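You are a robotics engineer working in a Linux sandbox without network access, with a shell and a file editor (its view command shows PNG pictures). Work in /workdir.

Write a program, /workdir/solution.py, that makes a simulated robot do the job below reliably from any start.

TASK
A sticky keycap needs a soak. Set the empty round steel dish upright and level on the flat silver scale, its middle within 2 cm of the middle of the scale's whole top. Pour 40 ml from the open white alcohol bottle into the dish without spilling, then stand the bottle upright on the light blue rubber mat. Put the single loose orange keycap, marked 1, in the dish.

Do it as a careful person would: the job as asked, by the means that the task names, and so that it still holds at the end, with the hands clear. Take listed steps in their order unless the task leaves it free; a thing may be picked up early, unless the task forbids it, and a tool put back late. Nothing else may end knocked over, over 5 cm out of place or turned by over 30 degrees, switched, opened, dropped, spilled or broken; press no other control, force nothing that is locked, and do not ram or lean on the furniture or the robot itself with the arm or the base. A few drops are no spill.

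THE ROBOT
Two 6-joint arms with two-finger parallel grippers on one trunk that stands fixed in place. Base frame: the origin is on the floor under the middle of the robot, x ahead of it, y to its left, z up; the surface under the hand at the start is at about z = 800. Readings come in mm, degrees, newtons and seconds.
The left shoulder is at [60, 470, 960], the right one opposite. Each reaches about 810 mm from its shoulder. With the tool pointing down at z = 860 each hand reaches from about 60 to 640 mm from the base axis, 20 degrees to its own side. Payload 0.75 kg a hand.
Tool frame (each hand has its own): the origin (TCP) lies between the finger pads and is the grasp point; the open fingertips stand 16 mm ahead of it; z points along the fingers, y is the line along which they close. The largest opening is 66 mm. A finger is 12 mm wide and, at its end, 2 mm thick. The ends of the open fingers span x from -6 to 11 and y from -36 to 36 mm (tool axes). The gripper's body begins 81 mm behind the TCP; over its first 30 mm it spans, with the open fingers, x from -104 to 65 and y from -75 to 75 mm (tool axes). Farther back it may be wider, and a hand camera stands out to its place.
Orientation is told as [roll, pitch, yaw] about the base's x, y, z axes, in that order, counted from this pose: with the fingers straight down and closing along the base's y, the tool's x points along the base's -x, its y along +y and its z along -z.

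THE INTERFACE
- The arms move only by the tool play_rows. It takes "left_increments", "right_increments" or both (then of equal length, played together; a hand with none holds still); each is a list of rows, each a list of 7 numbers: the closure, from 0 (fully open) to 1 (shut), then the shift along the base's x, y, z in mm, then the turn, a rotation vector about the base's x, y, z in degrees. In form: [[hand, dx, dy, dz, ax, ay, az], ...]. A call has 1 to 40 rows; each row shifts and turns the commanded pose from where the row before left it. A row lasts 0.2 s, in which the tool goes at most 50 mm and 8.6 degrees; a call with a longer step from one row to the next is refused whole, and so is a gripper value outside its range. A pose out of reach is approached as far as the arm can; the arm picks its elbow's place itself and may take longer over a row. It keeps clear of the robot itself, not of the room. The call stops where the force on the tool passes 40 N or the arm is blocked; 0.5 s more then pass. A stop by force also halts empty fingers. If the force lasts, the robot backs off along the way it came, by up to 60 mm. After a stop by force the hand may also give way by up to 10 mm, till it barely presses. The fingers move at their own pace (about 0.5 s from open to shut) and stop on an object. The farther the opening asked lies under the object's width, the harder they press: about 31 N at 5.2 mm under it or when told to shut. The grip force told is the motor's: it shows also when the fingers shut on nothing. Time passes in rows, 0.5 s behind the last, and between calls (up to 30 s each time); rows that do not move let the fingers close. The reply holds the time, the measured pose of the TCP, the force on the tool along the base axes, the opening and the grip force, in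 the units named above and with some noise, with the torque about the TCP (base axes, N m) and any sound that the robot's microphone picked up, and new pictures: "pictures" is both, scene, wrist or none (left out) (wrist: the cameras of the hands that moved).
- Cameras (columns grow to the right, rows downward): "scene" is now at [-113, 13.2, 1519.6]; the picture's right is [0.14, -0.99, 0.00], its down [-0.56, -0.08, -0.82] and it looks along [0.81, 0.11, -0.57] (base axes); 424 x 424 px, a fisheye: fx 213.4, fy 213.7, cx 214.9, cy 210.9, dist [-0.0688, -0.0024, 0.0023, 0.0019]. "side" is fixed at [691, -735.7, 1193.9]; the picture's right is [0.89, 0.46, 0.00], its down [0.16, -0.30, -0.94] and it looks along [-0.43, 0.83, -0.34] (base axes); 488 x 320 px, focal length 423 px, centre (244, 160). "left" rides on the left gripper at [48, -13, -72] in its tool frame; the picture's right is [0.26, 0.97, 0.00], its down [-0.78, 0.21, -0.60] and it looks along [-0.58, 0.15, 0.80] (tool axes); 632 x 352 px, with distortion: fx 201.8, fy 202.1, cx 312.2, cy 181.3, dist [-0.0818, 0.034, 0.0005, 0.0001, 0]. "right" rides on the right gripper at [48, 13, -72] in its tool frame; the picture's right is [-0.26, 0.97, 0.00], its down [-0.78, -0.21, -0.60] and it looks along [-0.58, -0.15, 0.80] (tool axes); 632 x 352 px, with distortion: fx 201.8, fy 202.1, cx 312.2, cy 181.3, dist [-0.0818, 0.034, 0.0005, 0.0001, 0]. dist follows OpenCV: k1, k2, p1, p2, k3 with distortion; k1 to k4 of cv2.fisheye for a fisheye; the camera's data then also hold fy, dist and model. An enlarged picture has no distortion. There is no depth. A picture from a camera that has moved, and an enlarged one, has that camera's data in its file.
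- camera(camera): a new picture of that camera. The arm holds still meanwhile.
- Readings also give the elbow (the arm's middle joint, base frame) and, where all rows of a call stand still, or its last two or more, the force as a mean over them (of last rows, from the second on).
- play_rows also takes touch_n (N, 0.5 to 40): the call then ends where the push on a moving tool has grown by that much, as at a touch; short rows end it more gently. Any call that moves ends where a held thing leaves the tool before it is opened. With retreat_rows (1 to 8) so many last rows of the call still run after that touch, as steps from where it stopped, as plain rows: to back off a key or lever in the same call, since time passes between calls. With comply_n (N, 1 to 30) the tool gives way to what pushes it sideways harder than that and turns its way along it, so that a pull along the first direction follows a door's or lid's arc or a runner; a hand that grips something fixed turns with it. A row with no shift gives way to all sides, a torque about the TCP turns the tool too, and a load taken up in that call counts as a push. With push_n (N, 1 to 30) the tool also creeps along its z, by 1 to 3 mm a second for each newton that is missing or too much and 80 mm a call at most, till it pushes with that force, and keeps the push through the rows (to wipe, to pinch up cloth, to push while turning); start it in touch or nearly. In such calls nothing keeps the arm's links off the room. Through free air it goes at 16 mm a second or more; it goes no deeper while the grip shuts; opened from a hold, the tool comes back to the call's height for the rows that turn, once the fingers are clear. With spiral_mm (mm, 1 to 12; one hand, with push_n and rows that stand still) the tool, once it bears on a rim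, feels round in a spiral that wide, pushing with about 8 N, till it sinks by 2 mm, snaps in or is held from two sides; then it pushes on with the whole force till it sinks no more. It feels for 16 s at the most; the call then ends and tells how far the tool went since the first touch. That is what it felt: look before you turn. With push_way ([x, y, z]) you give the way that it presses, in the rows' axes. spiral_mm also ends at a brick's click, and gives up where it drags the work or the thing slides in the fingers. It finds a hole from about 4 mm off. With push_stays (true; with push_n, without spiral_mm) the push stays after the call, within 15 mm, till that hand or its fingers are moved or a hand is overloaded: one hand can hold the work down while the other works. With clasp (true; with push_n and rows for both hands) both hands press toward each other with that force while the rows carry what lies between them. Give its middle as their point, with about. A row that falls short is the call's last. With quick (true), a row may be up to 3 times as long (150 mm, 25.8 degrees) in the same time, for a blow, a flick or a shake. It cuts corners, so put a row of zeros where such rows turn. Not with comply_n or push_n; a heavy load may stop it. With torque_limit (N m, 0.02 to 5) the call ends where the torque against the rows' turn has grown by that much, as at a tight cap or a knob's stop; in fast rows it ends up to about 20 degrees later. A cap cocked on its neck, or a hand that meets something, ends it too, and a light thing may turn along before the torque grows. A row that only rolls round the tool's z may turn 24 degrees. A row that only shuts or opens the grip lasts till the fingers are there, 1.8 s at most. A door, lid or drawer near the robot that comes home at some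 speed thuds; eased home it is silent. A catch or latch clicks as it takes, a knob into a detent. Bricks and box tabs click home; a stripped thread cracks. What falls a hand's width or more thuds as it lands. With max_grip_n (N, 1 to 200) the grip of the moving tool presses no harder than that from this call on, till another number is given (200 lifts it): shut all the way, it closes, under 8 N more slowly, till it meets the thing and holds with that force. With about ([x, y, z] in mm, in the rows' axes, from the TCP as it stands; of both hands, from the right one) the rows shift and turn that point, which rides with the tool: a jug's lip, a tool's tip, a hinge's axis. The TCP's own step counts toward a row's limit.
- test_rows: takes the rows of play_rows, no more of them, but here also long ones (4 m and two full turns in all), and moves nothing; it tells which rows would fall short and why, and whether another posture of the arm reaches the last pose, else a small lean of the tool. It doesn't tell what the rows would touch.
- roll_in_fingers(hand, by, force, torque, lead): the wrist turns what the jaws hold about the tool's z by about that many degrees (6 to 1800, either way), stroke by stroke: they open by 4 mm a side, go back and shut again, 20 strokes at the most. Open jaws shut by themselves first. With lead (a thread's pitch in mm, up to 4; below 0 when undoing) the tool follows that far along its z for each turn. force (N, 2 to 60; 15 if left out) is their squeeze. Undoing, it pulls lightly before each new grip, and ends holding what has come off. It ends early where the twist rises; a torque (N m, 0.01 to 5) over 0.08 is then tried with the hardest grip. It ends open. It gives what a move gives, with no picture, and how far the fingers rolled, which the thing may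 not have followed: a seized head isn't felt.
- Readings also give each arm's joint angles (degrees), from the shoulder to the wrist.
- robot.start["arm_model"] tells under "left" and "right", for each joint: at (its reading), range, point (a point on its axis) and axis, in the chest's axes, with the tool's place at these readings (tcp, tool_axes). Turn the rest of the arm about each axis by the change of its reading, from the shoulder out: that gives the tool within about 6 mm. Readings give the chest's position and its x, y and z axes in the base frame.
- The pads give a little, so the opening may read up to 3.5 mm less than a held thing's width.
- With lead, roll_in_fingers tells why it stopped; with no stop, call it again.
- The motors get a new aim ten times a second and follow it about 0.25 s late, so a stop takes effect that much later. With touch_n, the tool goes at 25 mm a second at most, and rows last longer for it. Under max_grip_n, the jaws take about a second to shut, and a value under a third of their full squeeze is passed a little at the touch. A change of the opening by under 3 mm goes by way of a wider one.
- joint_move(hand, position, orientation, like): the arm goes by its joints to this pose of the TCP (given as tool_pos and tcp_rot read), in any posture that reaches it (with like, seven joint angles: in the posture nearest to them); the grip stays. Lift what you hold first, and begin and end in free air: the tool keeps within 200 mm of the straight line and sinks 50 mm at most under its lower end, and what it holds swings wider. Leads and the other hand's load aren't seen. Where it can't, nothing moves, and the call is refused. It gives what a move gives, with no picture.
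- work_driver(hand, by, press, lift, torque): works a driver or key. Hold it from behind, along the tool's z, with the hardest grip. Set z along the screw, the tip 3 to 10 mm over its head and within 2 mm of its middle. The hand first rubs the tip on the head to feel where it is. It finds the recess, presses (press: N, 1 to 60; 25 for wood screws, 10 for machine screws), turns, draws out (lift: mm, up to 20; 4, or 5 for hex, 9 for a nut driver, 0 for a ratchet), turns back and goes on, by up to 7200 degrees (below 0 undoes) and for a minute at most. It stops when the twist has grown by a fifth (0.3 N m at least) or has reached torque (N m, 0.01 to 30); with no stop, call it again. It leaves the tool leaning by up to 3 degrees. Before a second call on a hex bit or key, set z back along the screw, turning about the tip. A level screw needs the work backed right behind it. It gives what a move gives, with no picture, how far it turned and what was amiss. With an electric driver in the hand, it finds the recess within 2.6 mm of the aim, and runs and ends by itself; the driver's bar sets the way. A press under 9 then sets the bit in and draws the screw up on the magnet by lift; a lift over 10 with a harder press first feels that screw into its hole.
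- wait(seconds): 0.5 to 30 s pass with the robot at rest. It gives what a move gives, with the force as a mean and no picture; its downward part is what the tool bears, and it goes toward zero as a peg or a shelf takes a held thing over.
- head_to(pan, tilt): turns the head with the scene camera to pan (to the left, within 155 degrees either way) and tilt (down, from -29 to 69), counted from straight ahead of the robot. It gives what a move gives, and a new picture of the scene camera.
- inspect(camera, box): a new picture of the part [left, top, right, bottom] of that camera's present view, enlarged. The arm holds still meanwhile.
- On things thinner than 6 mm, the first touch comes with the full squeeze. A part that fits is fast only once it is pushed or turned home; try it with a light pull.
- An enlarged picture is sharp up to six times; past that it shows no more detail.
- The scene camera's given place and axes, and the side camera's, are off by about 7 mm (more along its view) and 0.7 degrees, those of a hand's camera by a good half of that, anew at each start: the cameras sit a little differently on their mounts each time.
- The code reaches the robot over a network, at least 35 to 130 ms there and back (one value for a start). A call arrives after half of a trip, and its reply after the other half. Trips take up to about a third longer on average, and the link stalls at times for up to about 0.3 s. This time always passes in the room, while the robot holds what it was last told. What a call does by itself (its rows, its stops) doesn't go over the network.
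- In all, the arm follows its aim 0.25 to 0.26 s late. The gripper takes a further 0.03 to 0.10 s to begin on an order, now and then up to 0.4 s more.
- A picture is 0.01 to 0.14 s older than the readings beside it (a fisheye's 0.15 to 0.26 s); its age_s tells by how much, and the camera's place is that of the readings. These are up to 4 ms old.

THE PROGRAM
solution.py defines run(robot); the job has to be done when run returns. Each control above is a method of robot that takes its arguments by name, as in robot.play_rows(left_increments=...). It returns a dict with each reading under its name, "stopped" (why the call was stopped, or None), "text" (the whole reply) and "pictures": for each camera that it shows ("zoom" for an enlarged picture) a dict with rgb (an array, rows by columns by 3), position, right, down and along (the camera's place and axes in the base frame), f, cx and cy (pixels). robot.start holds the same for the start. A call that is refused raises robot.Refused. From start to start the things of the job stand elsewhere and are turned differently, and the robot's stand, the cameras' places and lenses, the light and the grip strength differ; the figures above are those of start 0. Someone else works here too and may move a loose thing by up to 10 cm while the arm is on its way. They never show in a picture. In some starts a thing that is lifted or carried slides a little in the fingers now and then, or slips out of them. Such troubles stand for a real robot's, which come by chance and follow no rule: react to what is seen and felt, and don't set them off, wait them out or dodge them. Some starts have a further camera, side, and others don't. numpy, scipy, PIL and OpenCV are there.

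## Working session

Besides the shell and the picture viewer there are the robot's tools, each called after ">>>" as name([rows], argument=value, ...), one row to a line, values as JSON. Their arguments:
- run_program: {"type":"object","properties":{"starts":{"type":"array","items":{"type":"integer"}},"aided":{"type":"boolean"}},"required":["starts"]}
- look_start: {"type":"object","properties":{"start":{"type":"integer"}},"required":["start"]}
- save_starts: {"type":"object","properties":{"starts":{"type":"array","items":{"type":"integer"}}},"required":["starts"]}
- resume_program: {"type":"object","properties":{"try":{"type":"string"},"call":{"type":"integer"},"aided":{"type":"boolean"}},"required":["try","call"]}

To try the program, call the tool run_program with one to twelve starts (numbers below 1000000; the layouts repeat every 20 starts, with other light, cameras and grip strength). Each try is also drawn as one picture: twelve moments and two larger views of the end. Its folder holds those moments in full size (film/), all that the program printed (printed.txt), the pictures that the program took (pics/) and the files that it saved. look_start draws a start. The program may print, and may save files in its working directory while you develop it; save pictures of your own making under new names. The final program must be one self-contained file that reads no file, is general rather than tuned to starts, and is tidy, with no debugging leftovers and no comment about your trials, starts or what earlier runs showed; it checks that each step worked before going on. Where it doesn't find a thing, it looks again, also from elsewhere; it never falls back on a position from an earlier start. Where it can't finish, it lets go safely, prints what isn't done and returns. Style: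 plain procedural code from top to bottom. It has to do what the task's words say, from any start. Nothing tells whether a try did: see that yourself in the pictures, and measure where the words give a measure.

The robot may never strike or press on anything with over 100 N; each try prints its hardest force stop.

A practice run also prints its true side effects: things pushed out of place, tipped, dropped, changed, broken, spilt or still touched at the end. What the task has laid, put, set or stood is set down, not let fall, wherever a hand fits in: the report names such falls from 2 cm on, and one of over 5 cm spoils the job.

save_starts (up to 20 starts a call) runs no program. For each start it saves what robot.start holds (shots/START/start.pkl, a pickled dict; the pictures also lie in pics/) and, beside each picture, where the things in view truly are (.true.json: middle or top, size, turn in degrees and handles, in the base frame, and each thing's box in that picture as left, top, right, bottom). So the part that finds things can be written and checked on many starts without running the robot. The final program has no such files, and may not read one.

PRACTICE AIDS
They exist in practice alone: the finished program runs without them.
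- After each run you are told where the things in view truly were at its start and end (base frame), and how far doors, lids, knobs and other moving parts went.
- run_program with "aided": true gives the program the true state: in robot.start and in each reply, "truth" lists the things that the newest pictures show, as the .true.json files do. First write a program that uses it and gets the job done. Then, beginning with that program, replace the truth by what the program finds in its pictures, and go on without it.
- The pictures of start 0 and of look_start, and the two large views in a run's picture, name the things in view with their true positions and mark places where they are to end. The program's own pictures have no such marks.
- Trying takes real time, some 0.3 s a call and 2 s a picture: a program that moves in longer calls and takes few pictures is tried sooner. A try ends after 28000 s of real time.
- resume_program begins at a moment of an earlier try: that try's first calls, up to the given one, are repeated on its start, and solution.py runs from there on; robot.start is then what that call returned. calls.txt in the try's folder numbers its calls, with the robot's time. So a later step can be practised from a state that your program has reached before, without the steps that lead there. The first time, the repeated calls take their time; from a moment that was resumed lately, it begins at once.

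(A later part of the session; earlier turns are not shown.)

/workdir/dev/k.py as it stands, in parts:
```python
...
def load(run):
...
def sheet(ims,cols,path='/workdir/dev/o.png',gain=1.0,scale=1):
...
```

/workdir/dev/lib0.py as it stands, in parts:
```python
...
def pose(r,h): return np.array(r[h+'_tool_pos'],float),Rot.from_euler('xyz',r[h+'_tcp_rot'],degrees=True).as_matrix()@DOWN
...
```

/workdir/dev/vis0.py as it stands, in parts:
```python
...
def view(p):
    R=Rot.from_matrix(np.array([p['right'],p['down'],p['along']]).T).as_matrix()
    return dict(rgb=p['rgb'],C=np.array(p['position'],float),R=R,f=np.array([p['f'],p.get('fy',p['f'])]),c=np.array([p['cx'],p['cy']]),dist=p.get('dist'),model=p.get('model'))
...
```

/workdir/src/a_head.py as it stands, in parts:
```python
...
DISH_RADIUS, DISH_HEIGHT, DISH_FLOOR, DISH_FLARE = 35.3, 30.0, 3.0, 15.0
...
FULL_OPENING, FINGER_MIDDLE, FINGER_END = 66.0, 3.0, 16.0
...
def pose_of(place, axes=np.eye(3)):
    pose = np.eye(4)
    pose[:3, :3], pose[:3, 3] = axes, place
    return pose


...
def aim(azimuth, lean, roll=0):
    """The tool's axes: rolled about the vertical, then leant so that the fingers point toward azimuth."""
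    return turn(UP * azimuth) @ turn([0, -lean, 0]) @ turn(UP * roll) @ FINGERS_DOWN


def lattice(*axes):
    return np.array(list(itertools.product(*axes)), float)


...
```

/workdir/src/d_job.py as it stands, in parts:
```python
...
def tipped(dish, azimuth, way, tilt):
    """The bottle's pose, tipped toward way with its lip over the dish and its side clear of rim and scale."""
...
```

View /workdir/dev/o.png

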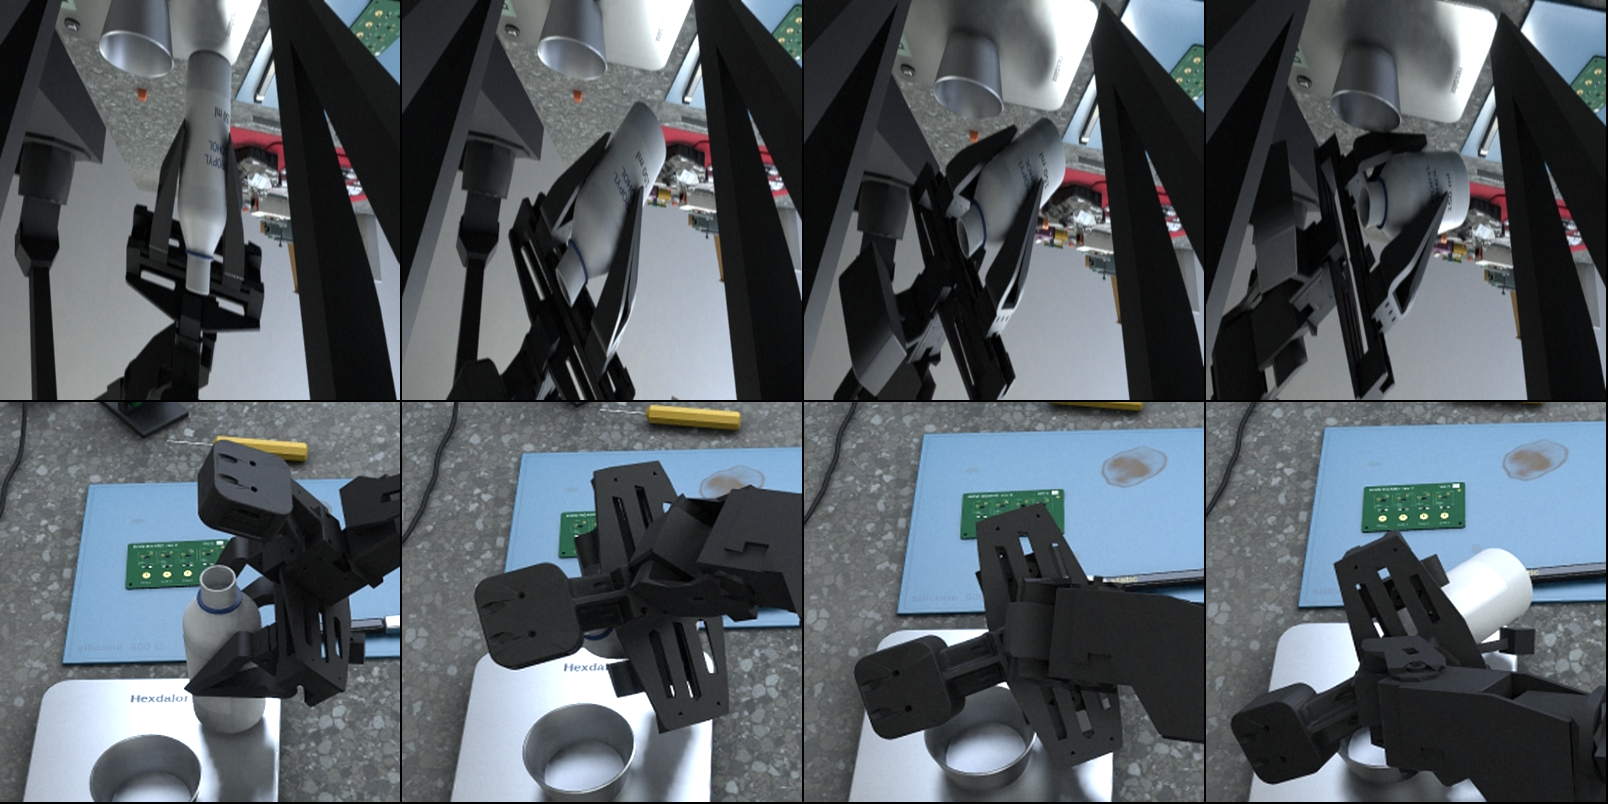

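```bash
cd /workdir && cat > dev/st.py <<'E'
import glob,re,numpy as np
for d in sorted(glob.glob('/workdir/runs/02[3-8]*')):
    try: L=open(d+'/log.txt').read().split('\n')
    except: continue
    segs=[];cur=None
    for l in L:
        if l.startswith('take bottle'): 
            if cur is None or cur: cur=[];segs.append(cur)
        m=re.match(r'in hand \[(.*?)\] (\S+) (\S+)',l)
        if m and cur is not None: cur.append([*map(float,m[1].split()),float(m[2]),float(m[3])])
    for s in segs:
        if not s: continue
        s=np.array(s)
        print(d[-12:],len(s),'x %.1f..%.1f y %.1f..%.1f z %.1f..%.1f lean %.1f..%.1f q %.2f'%(s[:,0].min(),s[:,0].max(),s[:,1].min(),s[:,1].max(),s[:,2].min(),s[:,2].max(),s[:,3].min(),s[:,3].max(),s[:,4].min()))
E
python3 dev/st.py
```

```text
/024_start66 16 x 7.0..8.8 y 0.0..1.5 z 63.4..65.7 lean -55.0..-53.5 q 0.68
/024_start67 16 x 8.2..9.4 y -1.0..0.0 z 67.8..69.2 lean -54.5..-53.0 q 0.71
/024_start68 16 x 8.4..10.3 y -0.5..0.0 z 65.0..67.3 lean -55.5..-53.5 q 0.71
/024_start69 3 x 10.2..26.2 y -3.0..-0.5 z 66.3..82.3 lean -60.0..-54.0 q 0.06
/024_start70 16 x 6.3..8.7 y -1.0..0.0 z 65.4..66.8 lean -55.0..-53.0 q 0.71
/024_start71 17 x 8.9..10.3 y -0.5..0.0 z 64.9..66.7 lean -55.5..-53.5 q 0.70
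/024_start72 16 x 8.4..13.5 y -0.5..1.0 z 64.3..67.9 lean -59.0..-53.5 q 0.63
/024_start73 16 x 7.6..9.2 y 0.0..1.5 z 64.4..66.3 lean -54.5..-53.5 q 0.70
/024_start74 3 x -18.2..9.5 y -1.5..0.5 z 50.3..65.5 lean -52.5..-38.0 q 0.08
/024_start75 16 x 7.6..9.3 y -0.5..0.5 z 64.0..68.4 lean -59.0..-53.5 q 0.75
/024_start78 16 x 10.0..11.8 y -1.0..0.5 z 65.0..66.8 lean -55.5..-54.0 q 0.68
/024_start81 17 x 6.2..13.1 y 0.0..1.5 z 63.3..67.1 lean -55.0..-50.0 q 0.59
/024_start81 5 x 9.6..10.7 y 0.0..0.5 z 66.0..67.1 lean -53.0..-52.0 q 0.58
/025_start67 16 x -6.9..27.7 y -1.5..1.5 z 62.0..100.6 lean -65.5..-33.5 q 0.24
/025_start69 5 x 4.5..7.5 y -0.5..1.5 z 60.5..83.8 lean -55.0..-53.0 q 0.55
/025_start69 49 x -20.3..8.7 y -2.0..5.0 z 58.1..92.1 lean -69.0..-33.0 q 0.36
/025_start74 25 x 6.5..11.7 y -0.5..0.5 z 56.3..93.5 lean -76.0..-55.5 q 0.50
/026_start65 26 x 7.9..9.7 y -1.0..0.0 z 59.0..90.5 lean -56.0..-53.5 q 0.62
/026_start65 48 x 9.5..13.3 y -1.0..1.0 z 59.9..90.3 lean -55.0..-52.0 q 0.60
/026_start67 33 x 6.6..8.1 y -1.5..-0.5 z 58.8..79.6 lean -57.5..-55.0 q 0.62
/026_start67 43 x 7.5..9.8 y -1.5..-0.0 z 59.5..89.6 lean -56.0..-53.5 q 0.66
/026_start74 20 x 9.6..39.4 y -1.0..5.0 z 59.9..112.5 lean -56.5..-34.0 q 0.46
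/026_start74 17 x -27.9..8.1 y -0.0..22.5 z 57.6..85.5 lean -56.0..-32.5 q 0.47
/026_start74 39 x 8.7..12.5 y -0.5..1.5 z 59.8..78.9 lean -57.0..-52.0 q 0.59
/027_start82 48 x 7.6..9.5 y -1.5..-0.0 z 58.2..60.8 lean -57.5..-55.0 q 0.58
/027_start83 43 x 8.9..18.8 y -0.5..1.5 z 58.6..61.8 lean -56.0..-50.0 q 0.49
/027_start84 49 x 1.0..19.2 y -2.5..1.5 z 58.3..67.3 lean -61.0..-46.5 q 0.54
/027_start85 51 x 7.6..10.8 y 0.5..3.0 z 60.4..63.2 lean -54.5..-52.5 q 0.59
/027_start86 44 x 9.0..10.9 y -1.5..0.0 z 59.0..62.2 lean -57.0..-53.5 q 0.67
/027_start87 51 x 6.4..12.5 y -0.5..3.0 z 58.2..64.2 lean -55.0..-52.5 q 0.61
/027_start88 44 x 8.0..9.3 y -1.0..-0.0 z 59.0..61.2 lean -55.5..-53.5 q 0.69
/027_start89 50 x 8.4..10.6 y -0.5..1.0 z 59.6..62.2 lean -58.5..-54.0 q 0.63
/027_start90 45 x 9.0..10.1 y -0.5..1.0 z 58.9..60.4 lean -55.5..-54.0 q 0.64
/027_start91 47 x 7.5..9.4 y 0.5..1.5 z 58.4..62.4 lean -55.5..-52.5 q 0.71
/027_start92 42 x 8.6..10.2 y -1.0..0.5 z 61.4..62.8 lean -55.5..-53.5 q 0.69
/027_start93 39 x 8.6..9.9 y -1.0..0.5 z 60.7..64.0 lean -54.5..-52.5 q 0.71
028_start100 38 x 6.4..8.1 y -0.0..1.5 z 58.1..60.9 lean -57.5..-54.0 q 0.70
028_start101 43 x 6.0..7.2 y 0.5..2.0 z 58.4..60.8 lean -56.0..-53.5 q 0.72
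028_start101 10 x 7.4..8.0 y 0.1..0.6 z 60.1..61.0 lean -55.5..-55.0 q 0.75
028_start101 12 x 7.5..8.1 y 0.1..0.6 z 60.6..62.0 lean -55.5..-54.5 q 0.72
028_start103 41 x 7.4..9.2 y -0.0..1.0 z 60.0..62.3 lean -56.0..-54.0 q 0.71
028_start104 48 x 6.5..10.4 y -0.8..1.0 z 60.1..63.0 lean -56.5..-53.0 q 0.70
028_start107 44 x 5.5..6.2 y -0.5..1.0 z 58.3..60.3 lean -56.0..-53.0 q 0.74
028_start109 46 x 4.5..6.3 y 0.6..1.6 z 58.9..62.2 lean -55.5..-53.0 q 0.68
/028_start94 46 x 6.5..8.3 y 0.4..2.0 z 59.3..61.7 lean -56.0..-53.0 q 0.71
/028_start95 45 x 6.0..8.1 y -0.0..1.5 z 57.1..59.3 lean -56.5..-54.0 q 0.67
/028_start96 48 x 6.1..7.9 y -0.0..0.5 z 59.3..61.6 lean -55.5..-53.0 q 0.72
/028_start97 39 x 6.4..10.9 y -0.9..0.6 z 58.1..62.0 lean -56.0..-53.5 q 0.67
/028_start98 6 x 5.8..7.6 y 0.3..1.3 z 60.4..88.1 lean -54.5..-51.5 q 0.65
/028_start98 43 x 7.7..17.9 y 0.5..1.6 z 61.0..65.1 lean -55.0..-37.0 q 0.65
/028_start98 39 x 5.6..8.3 y 0.5..1.5 z 59.0..62.1 lean -56.0..-53.5 q 0.72
/028_start99 43 x 6.4..8.8 y 2.9..4.7 z 59.9..62.2 lean -56.0..-53.5 q 0.65
```

```bash
cd /workdir && cat > dev/cl.py <<'E'
exec(open('/workdir/dev/k.py').read())
def hp(w):
    depth, x, y, side = lattice(np.arange(0,92,4.), [-1, 0, 1], [0,0.5, 1], [-1, 1]).T
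    return np.c_[FINGER_MIDDLE + x * (6 + 0.25 * depth), side * (w / 2 + y * (2 + 0.42 * np.minimum(depth,64))), FINGER_END - depth]
dish=np.array([0,0,0.])
for name,(x,z,lean) in dict(nom=(7,60,55),s1=(13,63,52),s2=(17,65,42),s3=(19,62,50),s4=(12,62,48),s5=(1,60,61),s6=(7,72,55)).items():
    tool=pose_of([x,0,z],aim(0,lean))
    for aside in (50,58):
        out=[]
        for tilt in (45,60,70,75,80,85,90):
            P=tipped(dish,0,aside,tilt)@tool
            p=hp(46)@P[:3,:3].T+P[:3,3]
            r=np.hypot(p[:,0],p[:,1])
            d=np.hypot(np.maximum(r-DISH_RADIUS,0),np.maximum(p[:,2]-DISH_HEIGHT,0))
            rail=lattice([-20,0,20],np.linspace(-75,75,31),[-81,-100])@P[:3,:3].T+P[:3,3]
            r2=np.hypot(rail[:,0],rail[:,1]); d2=np.hypot(np.maximum(r2-DISH_RADIUS,0),np.maximum(rail[:,2]-DISH_HEIGHT,0))
            out.append('%4.1f/%4.1f/%4.1f/%4.1f'%(d.min(),p[:,2].min(),d2.min(),rail[:,2].min()))
        print(name,aside,*out,sep='  ')
E
python3 dev/cl.py; for s in 83 84; do grep -E "in hand|watch|METER|POURED" runs/027_start$s/log.txt | cut -c1-120 | awk '{print NR": "$0}' | sed -n '1,200p' | grep -vE "watch" | awk 'NR%2==1' | cut -c1-100; done
```

```text
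nom  50  27.3/53.1/94.7/97.9  20.9/36.9/69.3/74.8  17.0/25.1/53.9/55.0  19.0/27.1/51.8/51.4  20.4/29.1/49.6/47.6  21.5/31.5/47.4/44.0  22.6/34.6/45.6/41.1
nom  58  27.3/52.8/85.2/87.9  19.1/36.6/59.3/62.5  12.4/25.5/45.5/44.2  14.1/27.5/43.6/40.2  15.5/29.5/41.7/36.2  16.8/31.9/40.0/32.5  18.0/35.0/38.5/29.5
s1  50  25.2/52.6/91.2/99.4  15.9/35.3/62.8/74.0   9.4/22.5/45.9/51.3  11.1/24.2/43.2/47.1  12.2/25.9/40.6/42.6  13.2/28.1/38.0/38.5  14.3/31.0/35.8/35.1
s1  58  25.7/52.7/81.8/90.0  15.2/35.5/53.2/62.5   5.1/23.5/37.4/41.5   6.2/25.2/34.9/36.9   7.1/26.9/32.6/32.3   8.3/29.1/30.5/28.1   9.7/30.7/28.7/24.6
s2  50  24.4/52.9/87.5/104.8  12.8/34.4/53.7/72.0   1.8/20.9/33.6/45.0   2.4/22.6/29.9/39.6   1.9/24.3/26.3/34.1   2.0/26.4/22.8/29.0   3.3/28.6/19.9/24.7
s2  58  25.3/53.1/79.8/96.3  12.6/35.5/44.9/64.5   0.0/22.1/25.5/36.8   0.0/23.8/21.9/31.2   0.0/25.6/18.5/25.6   0.0/26.5/15.4/20.4   0.0/24.3/12.8/16.0
s3  50  21.5/49.3/85.6/97.3  11.9/31.7/55.7/70.8   4.1/18.5/38.1/46.6   5.6/20.2/35.2/42.1   6.7/22.0/32.4/37.5   7.9/24.3/29.7/33.3   9.3/27.3/27.5/29.7
s3  58  22.9/49.8/76.6/88.5  11.9/32.4/46.2/60.0   0.2/20.1/29.6/37.6   0.7/21.9/26.9/32.9   1.5/23.7/24.4/28.1   3.3/26.0/22.2/23.7   5.0/26.7/20.3/20.1
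s4  50  25.5/52.6/90.4/101.7  16.6/35.8/60.6/75.2   9.2/22.7/43.0/49.9  10.5/24.6/40.0/45.4  11.3/26.5/37.1/40.7  12.0/28.9/34.4/36.4  12.9/32.0/32.1/32.7
s4  58  26.0/52.5/81.8/92.4  15.6/35.8/51.1/63.9   4.6/23.6/34.5/40.5   5.2/25.5/31.8/35.7   5.7/27.4/29.2/30.8   6.7/29.8/26.9/26.3   8.2/29.6/24.9/22.6
s5  50  30.7/55.7/101.1/96.0  25.0/39.7/79.1/75.5  23.2/28.8/65.4/60.1  25.5/30.9/63.8/57.4  27.3/32.8/61.9/54.3  28.7/35.1/60.1/51.3  30.0/38.0/58.5/49.0
s5  58  30.1/55.1/91.0/85.3  23.1/39.0/69.0/62.4  19.2/28.0/57.0/45.9  21.4/30.7/55.6/44.9  23.1/32.6/54.1/41.5  24.6/34.9/52.7/38.5  25.9/37.8/51.5/36.0
s6  50  32.5/61.6/101.4/106.4  18.4/42.9/74.0/80.8  11.1/29.2/56.5/59.1  12.5/30.2/53.6/54.5  13.4/31.2/50.6/49.6  14.1/32.5/47.7/45.1  14.9/34.6/45.2/41.1
s6  58  32.1/61.3/91.9/96.4  18.5/42.6/64.3/68.5   7.9/29.6/48.1/48.3   8.7/30.6/45.3/43.3   9.0/31.6/42.7/38.3   9.4/32.9/40.1/33.6  10.1/35.0/38.0/29.5
1: in hand [ 9.5 -0.  60. ] -55.00 0.66 true None shift [ 0.9 -0.  -1.2] False
3: in hand [10.1 -0.  61.3] -54.00 0.68 true None shift [ 2.1 -0.  -0.4] False
5: in hand [ 9.  -0.  60.5] -55.00 0.66 true None shift [-0.6  0.   0.8] False
7: in hand [ 8.9 -0.  59.6] -56.00 0.65 true None shift [0. 0. 0.] False
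9: in hand [ 9.  -0.  59.5] -55.50 0.64 true None shift [-1.7  0.   0.6] False
11: in hand [ 9.6 -0.  60.4] -55.00 0.65 true None shift [ 0.3 -0.  -0.4] False
13: in hand [11.5 -0.  60. ] -55.50 0.63 true None shift [-1.4 -0.5  0.2] False
16: in hand [12.   0.5 60. ] -55.50 0.71 true None shift [ 0.3 -1.  -0.4] False
20: in hand [12.6  0.5 61.3] -54.50 0.78 true None shift [0. 0. 0.] False
24: in hand [11.5  0.5 59.1] -56.00 0.77 true None shift [0.4 0.  0.3] False
28: in hand [12.8  0.5 61.1] -54.00 0.77 true None shift [ 3.1  0.5 -1. ] False
32: in hand [12.1  0.5 59.9] -55.50 0.73 true None shift [ 0.3  0.5 -0.4] False
36: in hand [17.1  1.5 59.7] -52.00 0.65 true None shift [-0.7  0.   0.1] False
39: METER [56, 57, 58, 59, 60, 61, 62, 63, 64, 64, 65, 66, 66, 66, 67, 67, 67, 67, 67] 0.52 259.10
41: METER [68, 69, 69, 69, 69, 69, 69, 69] 0.29 272.20
43: POURED 31
45: in hand [18.1 -0.  61.6] -51.50 0.52 true None shift [ 0.4 -0.5  0.3] False
47: in hand [18.6 -0.5 61.5] -51.50 0.52 true None shift [-0.3  0.   0.4] False
49: in hand [18.1 -0.5 61. ] -51.50 0.51 true None shift [0.4 0.  0.3] False
51: in hand [18.6 -0.5 61. ] -51.50 0.50 true None shift [-0.7  0.   0.1] False
53: in hand [18.  -0.  60.3] -52.50 0.52 true None shift [-2.4 -0.5  0.6] False
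55: in hand [18.2 -0.5 61.3] -51.00 0.50 true None shift [ 0. -0. -0.] False
57: in hand [18.7 -0.5 61.8] -51.00 0.52 true None shift [1.1 0.  0.2] False
59: in hand [18.8 -0.5 61.7] -50.50 0.50 true None shift [ 1.4 -0.  -0.2] False
62: in hand [18.4 -0.  61.5] -50.00 0.52 true None shift [ 0.7 -0.5 -0.1] False
1: in hand [ 8.5  1.  61. ] -55.00 0.80 true None shift [ 1.1 -1.   0.2] False
3: in hand [ 8.7  1.  61.8] -53.50 0.77 true None shift [ 0.7 -0.5 -0.1] False
5: in hand [ 9.1  0.5 61.3] -54.00 0.75 true None shift [ 0.6  0.  -0.8] False
7: in hand [17.  -2.  65.8] -59.50 0.56 true None shift [ 3.8  3.  -0.9] False
9: in hand [16.3 -2.  65. ] -60.50 0.55 true None shift [ 3.   1.  -1.2] False
11: in hand [16.8 -2.5 66. ] -60.50 0.55 true None shift [ 0.7  0.5 -0.2] False
13: in hand [14.9 -1.5 63.9] -61.00 0.55 true None shift [-6.5 -1.   3. ] False
15: in hand [11.1 -0.  61.1] -61.00 0.55 true None shift [-0.1 -1.5  2.5] False
17: in hand [13.7 -0.5 61.9] -60.00 0.57 true None shift [ 0.9  0.5 -0.6] False
19: in hand [19.2 -2.5 67.2] -58.00 0.56 true None shift [ 8.5  2.5 -3.7] False
21: in hand [13.  -0.  61.5] -59.50 0.58 true None shift [-0.7  0.   0.2] False
25: in hand [ 1.1 -1.  58.4] -46.50 0.61 true None shift [-0.7  0.5  0. ] False
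29: in hand [ 1.5 -1.  58.9] -47.00 0.64 true None shift [ 0.7 -0.5 -0. ] False
33: in hand [12.   1.  61.9] -59.50 0.64 true None shift [ 0.5 -2.   1.8] False
37: in hand [12.5  0.5 61.9] -59.50 0.63 true None shift [-0.4 -0.5 -0.3] False
41: in hand [12.9  0.5 62.2] -60.50 0.69 true None shift [-0.3  0.   0.4] False
44: METER [48, 48, 49, 50, 50, 50, 50, 51] 1.50 392.00
46: METER [57, 59, 60, 61, 62, 63, 64, 64, 65, 65, 65, 65, 66, 66, 66, 66] 0.64 401.20
48: METER end [71, 71, 72] 416.40
50: in hand [14.4 -0.5 61.2] -57.00 0.56 true None shift [ 2.2  1.  -3.9] False
52: in hand [16.5 -1.  63.9] -56.00 0.55 true None shift [ 2.5  0.5 -0.1] False
54: in hand [15.1 -0.5 62.8] -55.50 0.56 true None shift [ 0.7  0.  -0.1] False
56: in hand [14.5 -0.  62.5] -56.50 0.56 true None shift [ 3.2  0.5 -0.3] False
58: in hand [14.   1.5 63.4] -51.50 0.60 true None shift [-1.3 -0.5  0.8] False
60: in hand [13.5  1.5 63. ] -52.00 0.62 true None shift [0. 0. 0.] False
62: in hand [14.   1.5 63.5] -52.00 0.64 true None shift [ 0.7  0.  -0.1] False
64: in hand [14.   1.  63.5] -52.00 0.62 true None shift [ 1.   0.5 -0.5] False
66: in hand [13.4  1.5 63.1] -52.50 0.64 true None shift [0. 0. 0.] False
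```

```bash
cd /workdir && grep -nE "spot|TROUBLE|search bottle|test|set down|^scale" runs/028_start101/log.txt | cut -c1-200; grep -h spot runs/02[478]*/log.txt | sort -k5 -n | awk '{print}' | head -50; ls shots | head -30; python3 - <<'E'
import json,glob
for s in range(20):
    T=json.load(open(glob.glob(f'/workdir/shots/{s}/pics/*scene.true.json')[0]))
    T=T if isinstance(T,list) else T.get('things',T)
    o={t['name']:t for t in T}
    print(s,*[(n[:7],[round(x) for x in (o[n].get('centre') or o[n].get('top'))[:2]],round(o[n].get('turn',0) or 0)) for n in o if any(w in n for w in('mat','alcohol bottle','scale','rinsing','number keycap'))])
E
```

```text
7:scale [359.7 120.2   0.1] [-0.   0.   8.1  0.1 -0.   0. ]
10:test left hand would fall short: row 3 (row 3: the arm would meet the robot's body; short by 23.0 mm and 0.0 degrees; another posture of the arm reaches the last pose)
11:test left hand would fall short: row 3 (row 3: the arm would meet the robot's body; short by 37.0 mm and 0.0 degrees; another posture of the arm reaches the last pose)
76:set down [-0.5 -0.  -0.5] true [None, None, None]
85:search bottle [271.1 -80.  800. ] None [0.83, 0.12, 0.14, -0.1, 0.04]
237:spot [530. -82. 803.] 36.00
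307:set down [-0.5 -1.4  1.4] true [None, None, None]
316:search bottle [533.5 -83.7 800. ] None [0.14, 0.74, 0.16, -0.11, 0.05]
335:spot [534. -16. 803.] 35.58
377:set down [ 1.9  0.2 -2.9] true [None, None, None]
386:search bottle [536.4 -16.  800. ] None [0.12, 0.79, 0.13, -0.02, 0.04]
405:spot [520.  90. 803.] 20.00
455:set down [ 0.7  1.9 -0.1] true [None, None, None]
464:search bottle [523.6  88.3 800. ] None [0.11, 0.77, 0.13, -0.1, 0.04]
550:set down [-1.6 -3.  -3.2] true [None, None, None]
559:search bottle [523.6  88.3 800. ] None [0.11, 0.77, 0.13, -0.02, 0.04]
spot [520.  90. 803.] 20.00
spot [534. -16. 803.] 35.58
spot [508. -92. 803.] 36.00
spot [530. -82. 803.] 36.00
spot [636. -48. 803.] 36.36
spot [580. -98. 803.] 47.97
spot [582. -50. 803.] 47.97
spot [574. -44. 803.] 48.00
spot [574. -50. 803.] 48.00
spot [576.  24. 803.] 48.00
spot [578. -66. 803.] 48.00
spot [580. -58. 803.] 48.00
spot [584. -48. 803.] 48.00
spot [584. -94. 803.] 48.00
spot [584. -98. 803.] 48.00
spot [630. -52. 803.] 48.00
spot [ 570. -144.  803.] 48.00
spot [ 578. -102.  803.] 48.00
spot [ 578. -106.  803.] 48.00
spot [ 578. -106.  803.] 48.00
spot [ 578. -110.  803.] 48.00
spot [ 578. -136.  803.] 48.00
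spot [ 580. -100.  803.] 48.00
spot [ 580. -158.  803.] 48.00
spot [ 582. -100.  803.] 48.00
spot [ 582. -108.  803.] 48.00
spot [ 582. -112.  803.] 48.00
spot [ 584. -104.  803.] 48.00
spot [ 584. -104.  803.] 48.00
spot [ 584. -154.  803.] 48.00
spot [ 586. -102.  803.] 48.00
spot [ 586. -108.  803.] 48.00
spot [ 588. -112.  803.] 48.00
spot [ 588. -146.  803.] 48.00
spot [ 590. -100.  803.] 48.00
spot [ 606. -100.  803.] 48.00
spot [ 612. -104.  803.] 48.00
spot [ 646. -154.  803.] 48.00
0
1
10
11
12
13
14
15
16
17
18
19
2
3
4
5
6
7
8
9
0 ('rinsing', [269, 287], 0) ('parts s', [368, 70], 0) ('alcohol', [384, -64], 0) ('silicon', [590, 0], 0) ('number ', [330, -200], 0) ('parts s', [264, 15], 0) ('parts s', [350, 70], 0)
1 ('rinsing', [251, 324], 0) ('parts s', [368, 120], 0) ('alcohol', [260, -81], 0) ('silicon', [589, 18], 0) ('number ', [330, -150], 0) ('parts s', [264, 65], 0) ('parts s', [350, 120], 0)
2 ('rinsing', [253, 344], 0) ('parts s', [368, 70], 0) ('alcohol', [268, -244], 0) ('silicon', [590, 0], 0) ('number ', [330, -200], 0) ('parts s', [264, 15], 0) ('parts s', [350, 70], 0)
3 ('rinsing', [324, 324], 0) ('parts s', [368, 120], 0) ('alcohol', [401, -97], 0) ('silicon', [590, 50], 0) ('number ', [330, -150], 0) ('parts s', [350, 120], 0) ('parts s', [264, 65], 0)
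4 ('rinsing', [441, 299], 0) ('parts s', [368, 70], 0) ('alcohol', [265, -223], 0) ('silicon', [590, 0], 0) ('number ', [330, -200], 0) ('parts s', [264, 15], 0) ('parts s', [350, 70], 0)
5 ('rinsing', [290, 281], 0) ('parts s', [368, 70], 0) ('alcohol', [266, -208], 0) ('silicon', [590, 0], 0) ('number ', [330, -200], 0) ('parts s', [264, 15], 0) ('parts s', [350, 70], 0)
6 ('rinsing', [307, 303], 0) ('parts s', [368, 70], 0) ('alcohol', [385, -172], 0) ('silicon', [590, 0], 0) ('number ', [330, -200], 0) ('parts s', [264, 15], 0) ('parts s', [350, 70], 0)
7 ('rinsing', [340, 260], 0) ('parts s', [368, 20], 0) ('alcohol', [264, -168], 0) ('silicon', [590, -50], 0) ('number ', [330, -250], 0) ('parts s', [264, -35], 0) ('parts s', [350, 20], 0)
8 ('rinsing', [435, 409], 0) ('parts s', [368, 120], 0) ('alcohol', [442, -128], 0) ('silicon', [590, 50], 0) ('number ', [330, -150], 0) ('parts s', [264, 65], 0) ('parts s', [350, 120], 0)
9 ('rinsing', [359, 293], 0) ('parts s', [368, 20], 0) ('alcohol', [248, -237], 0) ('silicon', [590, -50], 0) ('number ', [330, -250], 0) ('parts s', [264, -35], 0) ('parts s', [350, 20], 0)
10 ('rinsing', [282, 368], 0) ('parts s', [368, 70], 0) ('alcohol', [240, -73], 0) ('silicon', [590, 0], 0) ('number ', [330, -200], 0) ('parts s', [264, 15], 0) ('parts s', [350, 70], 0)
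11 ('rinsing', [256, 267], 0) ('parts s', [368, 70], 0) ('alcohol', [327, -253], 0) ('silicon', [590, 0], 0) ('number ', [330, -200], 0) ('parts s', [350, 70], 0) ('parts s', [264, 15], 0)
12 ('rinsing', [446, 312], 0) ('parts s', [368, 70], 0) ('alcohol', [314, -115], 0) ('silicon', [590, 0], 0) ('number ', [330, -200], 0) ('parts s', [264, 15], 0) ('parts s', [350, 70], 0)
13 ('rinsing', [379, 323], 0) ('parts s', [368, 70], 0) ('alcohol', [421, -86], 0) ('silicon', [590, 0], 0) ('number ', [330, -200], 0) ('parts s', [264, 15], 0) ('parts s', [350, 70], 0)
14 ('rinsing', [482, 263], 0) ('parts s', [418, 20], 0) ('alcohol', [468, -263], 0) ('silicon', [640, -50], 0) ('number ', [380, -250], 0) ('parts s', [400, 20], 0) ('parts s', [314, -35], 0)
15 ('rinsing', [391, 317], 0) ('parts s', [368, 70], 0) ('alcohol', [434, -220], 0) ('silicon', [590, 0], 0) ('number ', [330, -200], 0) ('parts s', [264, 15], 0) ('parts s', [350, 70], 0)
16 ('rinsing', [373, 231], 0) ('parts s', [368, 70], 0) ('alcohol', [403, -254], 0) ('silicon', [590, 0], 0) ('number ', [330, -200], 0) ('parts s', [264, 15], 0) ('parts s', [350, 70], 0)
17 ('rinsing', [260, 218], 0) ('parts s', [368, 70], 0) ('alcohol', [349, -102], 0) ('silicon', [590, 0], 0) ('number ', [330, -200], 0) ('parts s', [264, 15], 0) ('parts s', [350, 70], 0)
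18 ('rinsing', [267, 386], 0) ('parts s', [368, 120], 0) ('alcohol', [252, -72], 0) ('silicon', [590, 50], 0) ('number ', [330, -150], 0) ('parts s', [264, 65], 0) ('parts s', [350, 120], 0)
19 ('rinsing', [472, 392], 0) ('parts s', [418, 120], 0) ('alcohol', [291, -15], 0) ('silicon', [640, 50], 0) ('number ', [380, -150], 0) ('parts s', [314, 65], 0) ('parts s', [400, 120], 0)
```

```bash
cd /workdir && grep -c LOST runs/02[78]*/log.txt | paste -s; grep -n -B3 -A3 -E "LOST" runs/028_start107/log.txt | cut -c1-220 | head -60; cat > dev/w107.py <<'E'
exec(open('/workdir/dev/k.py').read())
ims=[]
for r in sorted(glob.glob('/workdir/runs/02[78]*')):
    for k in load(r.split('/')[-1]):
        if k.tag=='look' and not k.found:
            im=np.ascontiguousarray(k.view['rgb']); cv2.putText(im,r[-3:]+k.hand+str(k.pose[:3,3].round()),(10,30),0,0.8,(255,255,0),2); ims.append(im)
print(len(ims))
sheet(ims[::max(1,len(ims)//12)][:12],3,gain=1.1)
E
python3 dev/w107.py
```

```text
runs/027_start82/log.txt:13	runs/027_start83/log.txt:10	runs/027_start84/log.txt:12	runs/027_start85/log.txt:6	runs/027_start86/log.txt:13	runs/027_start87/log.txt:9	runs/027_start88/log.txt:13	runs/027_start89/log.txt:14	runs/027_start90/log.txt:9	runs/027_start91/log.txt:8	runs/027_start92/log.txt:5	runs/027_start93/log.txt:16	runs/028_start100/log.txt:13	runs/028_start101/log.txt:24	runs/028_start103/log.txt:7	runs/028_start104/log.txt:7	runs/028_start107/log.txt:12	runs/028_start109/log.txt:9	runs/028_start94/log.txt:16	runs/028_start95/log.txt:10	runs/028_start96/log.txt:11	runs/028_start97/log.txt:12	runs/028_start98/log.txt:17	runs/028_start99/log.txt:20
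91-right fingers 66.00 66.00 0.00
92-swing lowest 988.05 room 22.25
93-right t 111.40 rows 31 to [ 264.9 -254.8  934.6] miss [ 1.5  0.6  2.6  0.4 -0.1  0.3] F [ 2.2 -0.5  7.9] j [  14.   -9.  145.   71.   58. -127.] w 66.00 
94:right look LOST offset [0. 0. 0.] [0. 0. 0.]
95-take bottle 0 [ 260.4 -154.4  800. ] [ 275.4 -170.9  799. ] 0.74
96-TROUBLE the bottle was not where it had been seen
97-swing lowest 1104.00 room 18.14
--
106-right fingers 66.00 66.00 0.00
107-swing lowest 988.05 room 21.09
108-right t 137.60 rows 31 to [ 264.9 -254.8  934.6] miss [-6.9 -1.  -4.2  0.6  2.2 -0.3] F [ 2.1 -0.8  7.1] j [  14.   -9.  145.   71.   58. -127.] w 66.00 
109:right look LOST offset [0. 0. 0.] [0. 0. 0.]
110-take bottle 0 [ 260.4 -154.4  800. ] [ 275.4 -170.9  798.5] 0.68
111-TROUBLE the bottle was not where it had been seen
112-swing lowest 1104.00 room 22.03
--
182-in hand [ 5.8 -0.  59.6] -53.00 0.78 true None shift [ 1.  -0.  -0.5] False
183-carry [378.6 -51.  832. ] off [ 0.3 -2.4 -0.4  0.7  0.9  0.1] true None
184-right t 229.80 rows 3 to [392.2 -33.5 891.7] miss [-1.1  0.8 -0.1  0.4  0.3  0.5] F [-11.1  -9.9   1.9] j [  38.   26.  104.   81.   36. -113.] w 46.30 
185:right look LOST offset [-8.1 20.1  1.8] [-5.   0.4 -1.3]
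186-in hand [ 5.7 -0.  59.2] -54.00 0.79 true None shift [-1.   0.   0.5] False
187-carry [392.3 -39.2 832. ] off [-0.9  0.7  0.5 -0.6  0.2  0.5] true None
188-right t 233.60 rows 3 to [402.6 -24.6 891.3] miss [ 0.8 -0.6 -1.2 -0.4  0.  -0.4] F [-10.6 -10.2   1.4] j [  38.   28.  101.   81.   37. -113.] w 46.30 
--
190-in hand [ 5.6  0.5 58.8] -54.50 0.77 true None shift [-0.7 -0.5  0.1] False
191-carry [402.7 -30.3 832. ] off [-0.5 -1.   0.8 -1.9  0.6 -1.7] true None
192-right t 237.40 rows 3 to [408.6 -19.  890.8] miss [-1.4  0.  -0.4  0.  -0.1 -0.1] F [-13.   -7.8   2.9] j [  37.   30.   99.   82.   39. -115.] w 46.30 
193:right look LOST offset [-9.4 21.3  3.1] [-4.2  1.5 -0.1]
194-in hand [ 6.1  0.  59.3] -54.50 0.79 true None shift [ 0.7 -0.  -0.1] False
195-carry [409.2 -24.7 832. ] off [-1.4 -0.3 -0.3  0.1  0.4 -0.1] true None
196-right t 241.10 rows 2 to [411.3 -16.6 891.3] miss [-0.6 -0.3 -0.8  0.2  0.1  0. ] F [-11.8  -9.8   2.3] j [  37.   31.   98.   82.   38. -115.] w 46.10 
--
285-in hand [ 6.1 -0.  59.3] -55.00 0.76 true None shift [0. 0. 0.] False
286-carry [413.5 -25.1 832. ] off [ 1.2  2.7 -3.9 -0.  -0.8  0. ] true None
287-right t 355.30 rows 2 to [422.1 -23.7 891.2] miss [-0.5  0.9  0.2 -0.1 -0.3 -0.1] F [ 8.   7.4 -8.8] j [  36.   30.   98.   82.   39. -111.] w 46.10 
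288:right look LOST offset [-7.9 23.9 -1.1] [-3.5  1.4 -0.7]
289-in hand [ 6.1  0.  59.3] -55.00 0.77 true None shift [-0.  -0.5  0. ] False
290-carry [420.6 -30.  832. ] off [-0.7  0.7  0.6  0.   0.2 -0.1] true None
291-right t 359.20 rows 3 to [433.6 -31.5 891.2] miss [-0.7  0.2  2.   0.3 -0.   0.1] F [-6.9 -4.1 -2.8] j [  35.   30.   98.   82.   38. -112.] w 46.10 
292:right look LOST offset [-7.9 23.9 -1.1] [-3.5  1.4 -0.7]
293-in hand [ 6.1 -0.  59.3] -55.00 0.77 true None shift [-0.   0.5 -0. ] False
294-carry [432.1 -37.7 832. ] off [ 0.7  0.5  2.9  0.4 -0.6  0. ] true None
295-right t 363.00 rows 3 to [448.8 -41.7 891.2] miss [-0.  -1.1 -4.9 -0.2  0.3 -0. ] F [-6.9 -5.   2.4] j [  33.   30.   98.   82.   38. -111.] w 46.10 
--
297-in hand [ 6.   0.  58.4] -56.00 0.74 true None shift [-1.4 -0.5  0.2] False
298-carry [447.1 -47.8 832. ] off [ 0.4 -0.3 -5.7 -1.3  0.3 -0.3] true None
299-right t 366.70 rows 2 to [448.8 -41.8 890.3] miss [ 0.5  0.6 -0.3  0.  -0.2 -0.1] F [15.2 10.4 -8.4] j [  33.   30.   98.   84.   39. -113.] w 46.10 
300:right look LOST offset [-7.7 25.9 -2.9] [-3.   1.4 -1. ]
301-in hand [ 6.1  0.  58.7] -55.00 0.74 true None shift [ 1.   0.  -0.5] False
302-carry [447.1 -47.8 832. ] off [ 0.4  0.7 -1.4  0.8 -0.3 -0. ] true None
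303-right t 370.60 rows 3 to [466.8 -53.8 890.7] miss [-0.3  1.8  4.4  0.3 -0.1  0.3] F [-7.9 -4.7 -3. ] j [  31.   31.   97.   82.   37. -110.] w 46.10 
304:right look LOST offset [-7.7 25.9 -2.9] [-3.   1.4 -1. ]
305-in hand [ 6.1 -0.  59.2] -55.00 0.74 true None shift [0.4 0.5 0.3] False
306-carry [464.9 -59.9 832. ] off [ 1.1  2.2  4.7  0.2 -0.7  0.2] true None
307-right t 374.60 rows 4 to [486.5 -67.1 891.2] miss [-2.9 -0.2 -5.  -0.2  0.5  0.1] F [-13.3  -7.3   2. ] j [  29.   31.   96.   81.   37. -109.] w 46.10 
308:right look LOST offset [-7.7 25.9 -2.9] [-3.   1.4 -1. ]
309-in hand [ 6.2 -0.  59.2] -54.50 0.77 true None shift [ 0.3  0.  -0.4] False
310-carry [484.4 -73.  832. ] off [-2.3  0.4 -4.4  0.2  0.3  0. ] true None
311-right t 378.30 rows 2 to [486.5 -67.  891.2] miss [ 0.  -0.9 -2.8 -0.1  0.2 -0.1] F [-0.5  0.1 -7.2] j [  29.   31.   96.   80.   37. -107.] w 46.10 
312:right look LOST offset [-7.7 25.9 -2.9] [-3.   1.4 -1. ]
286
```

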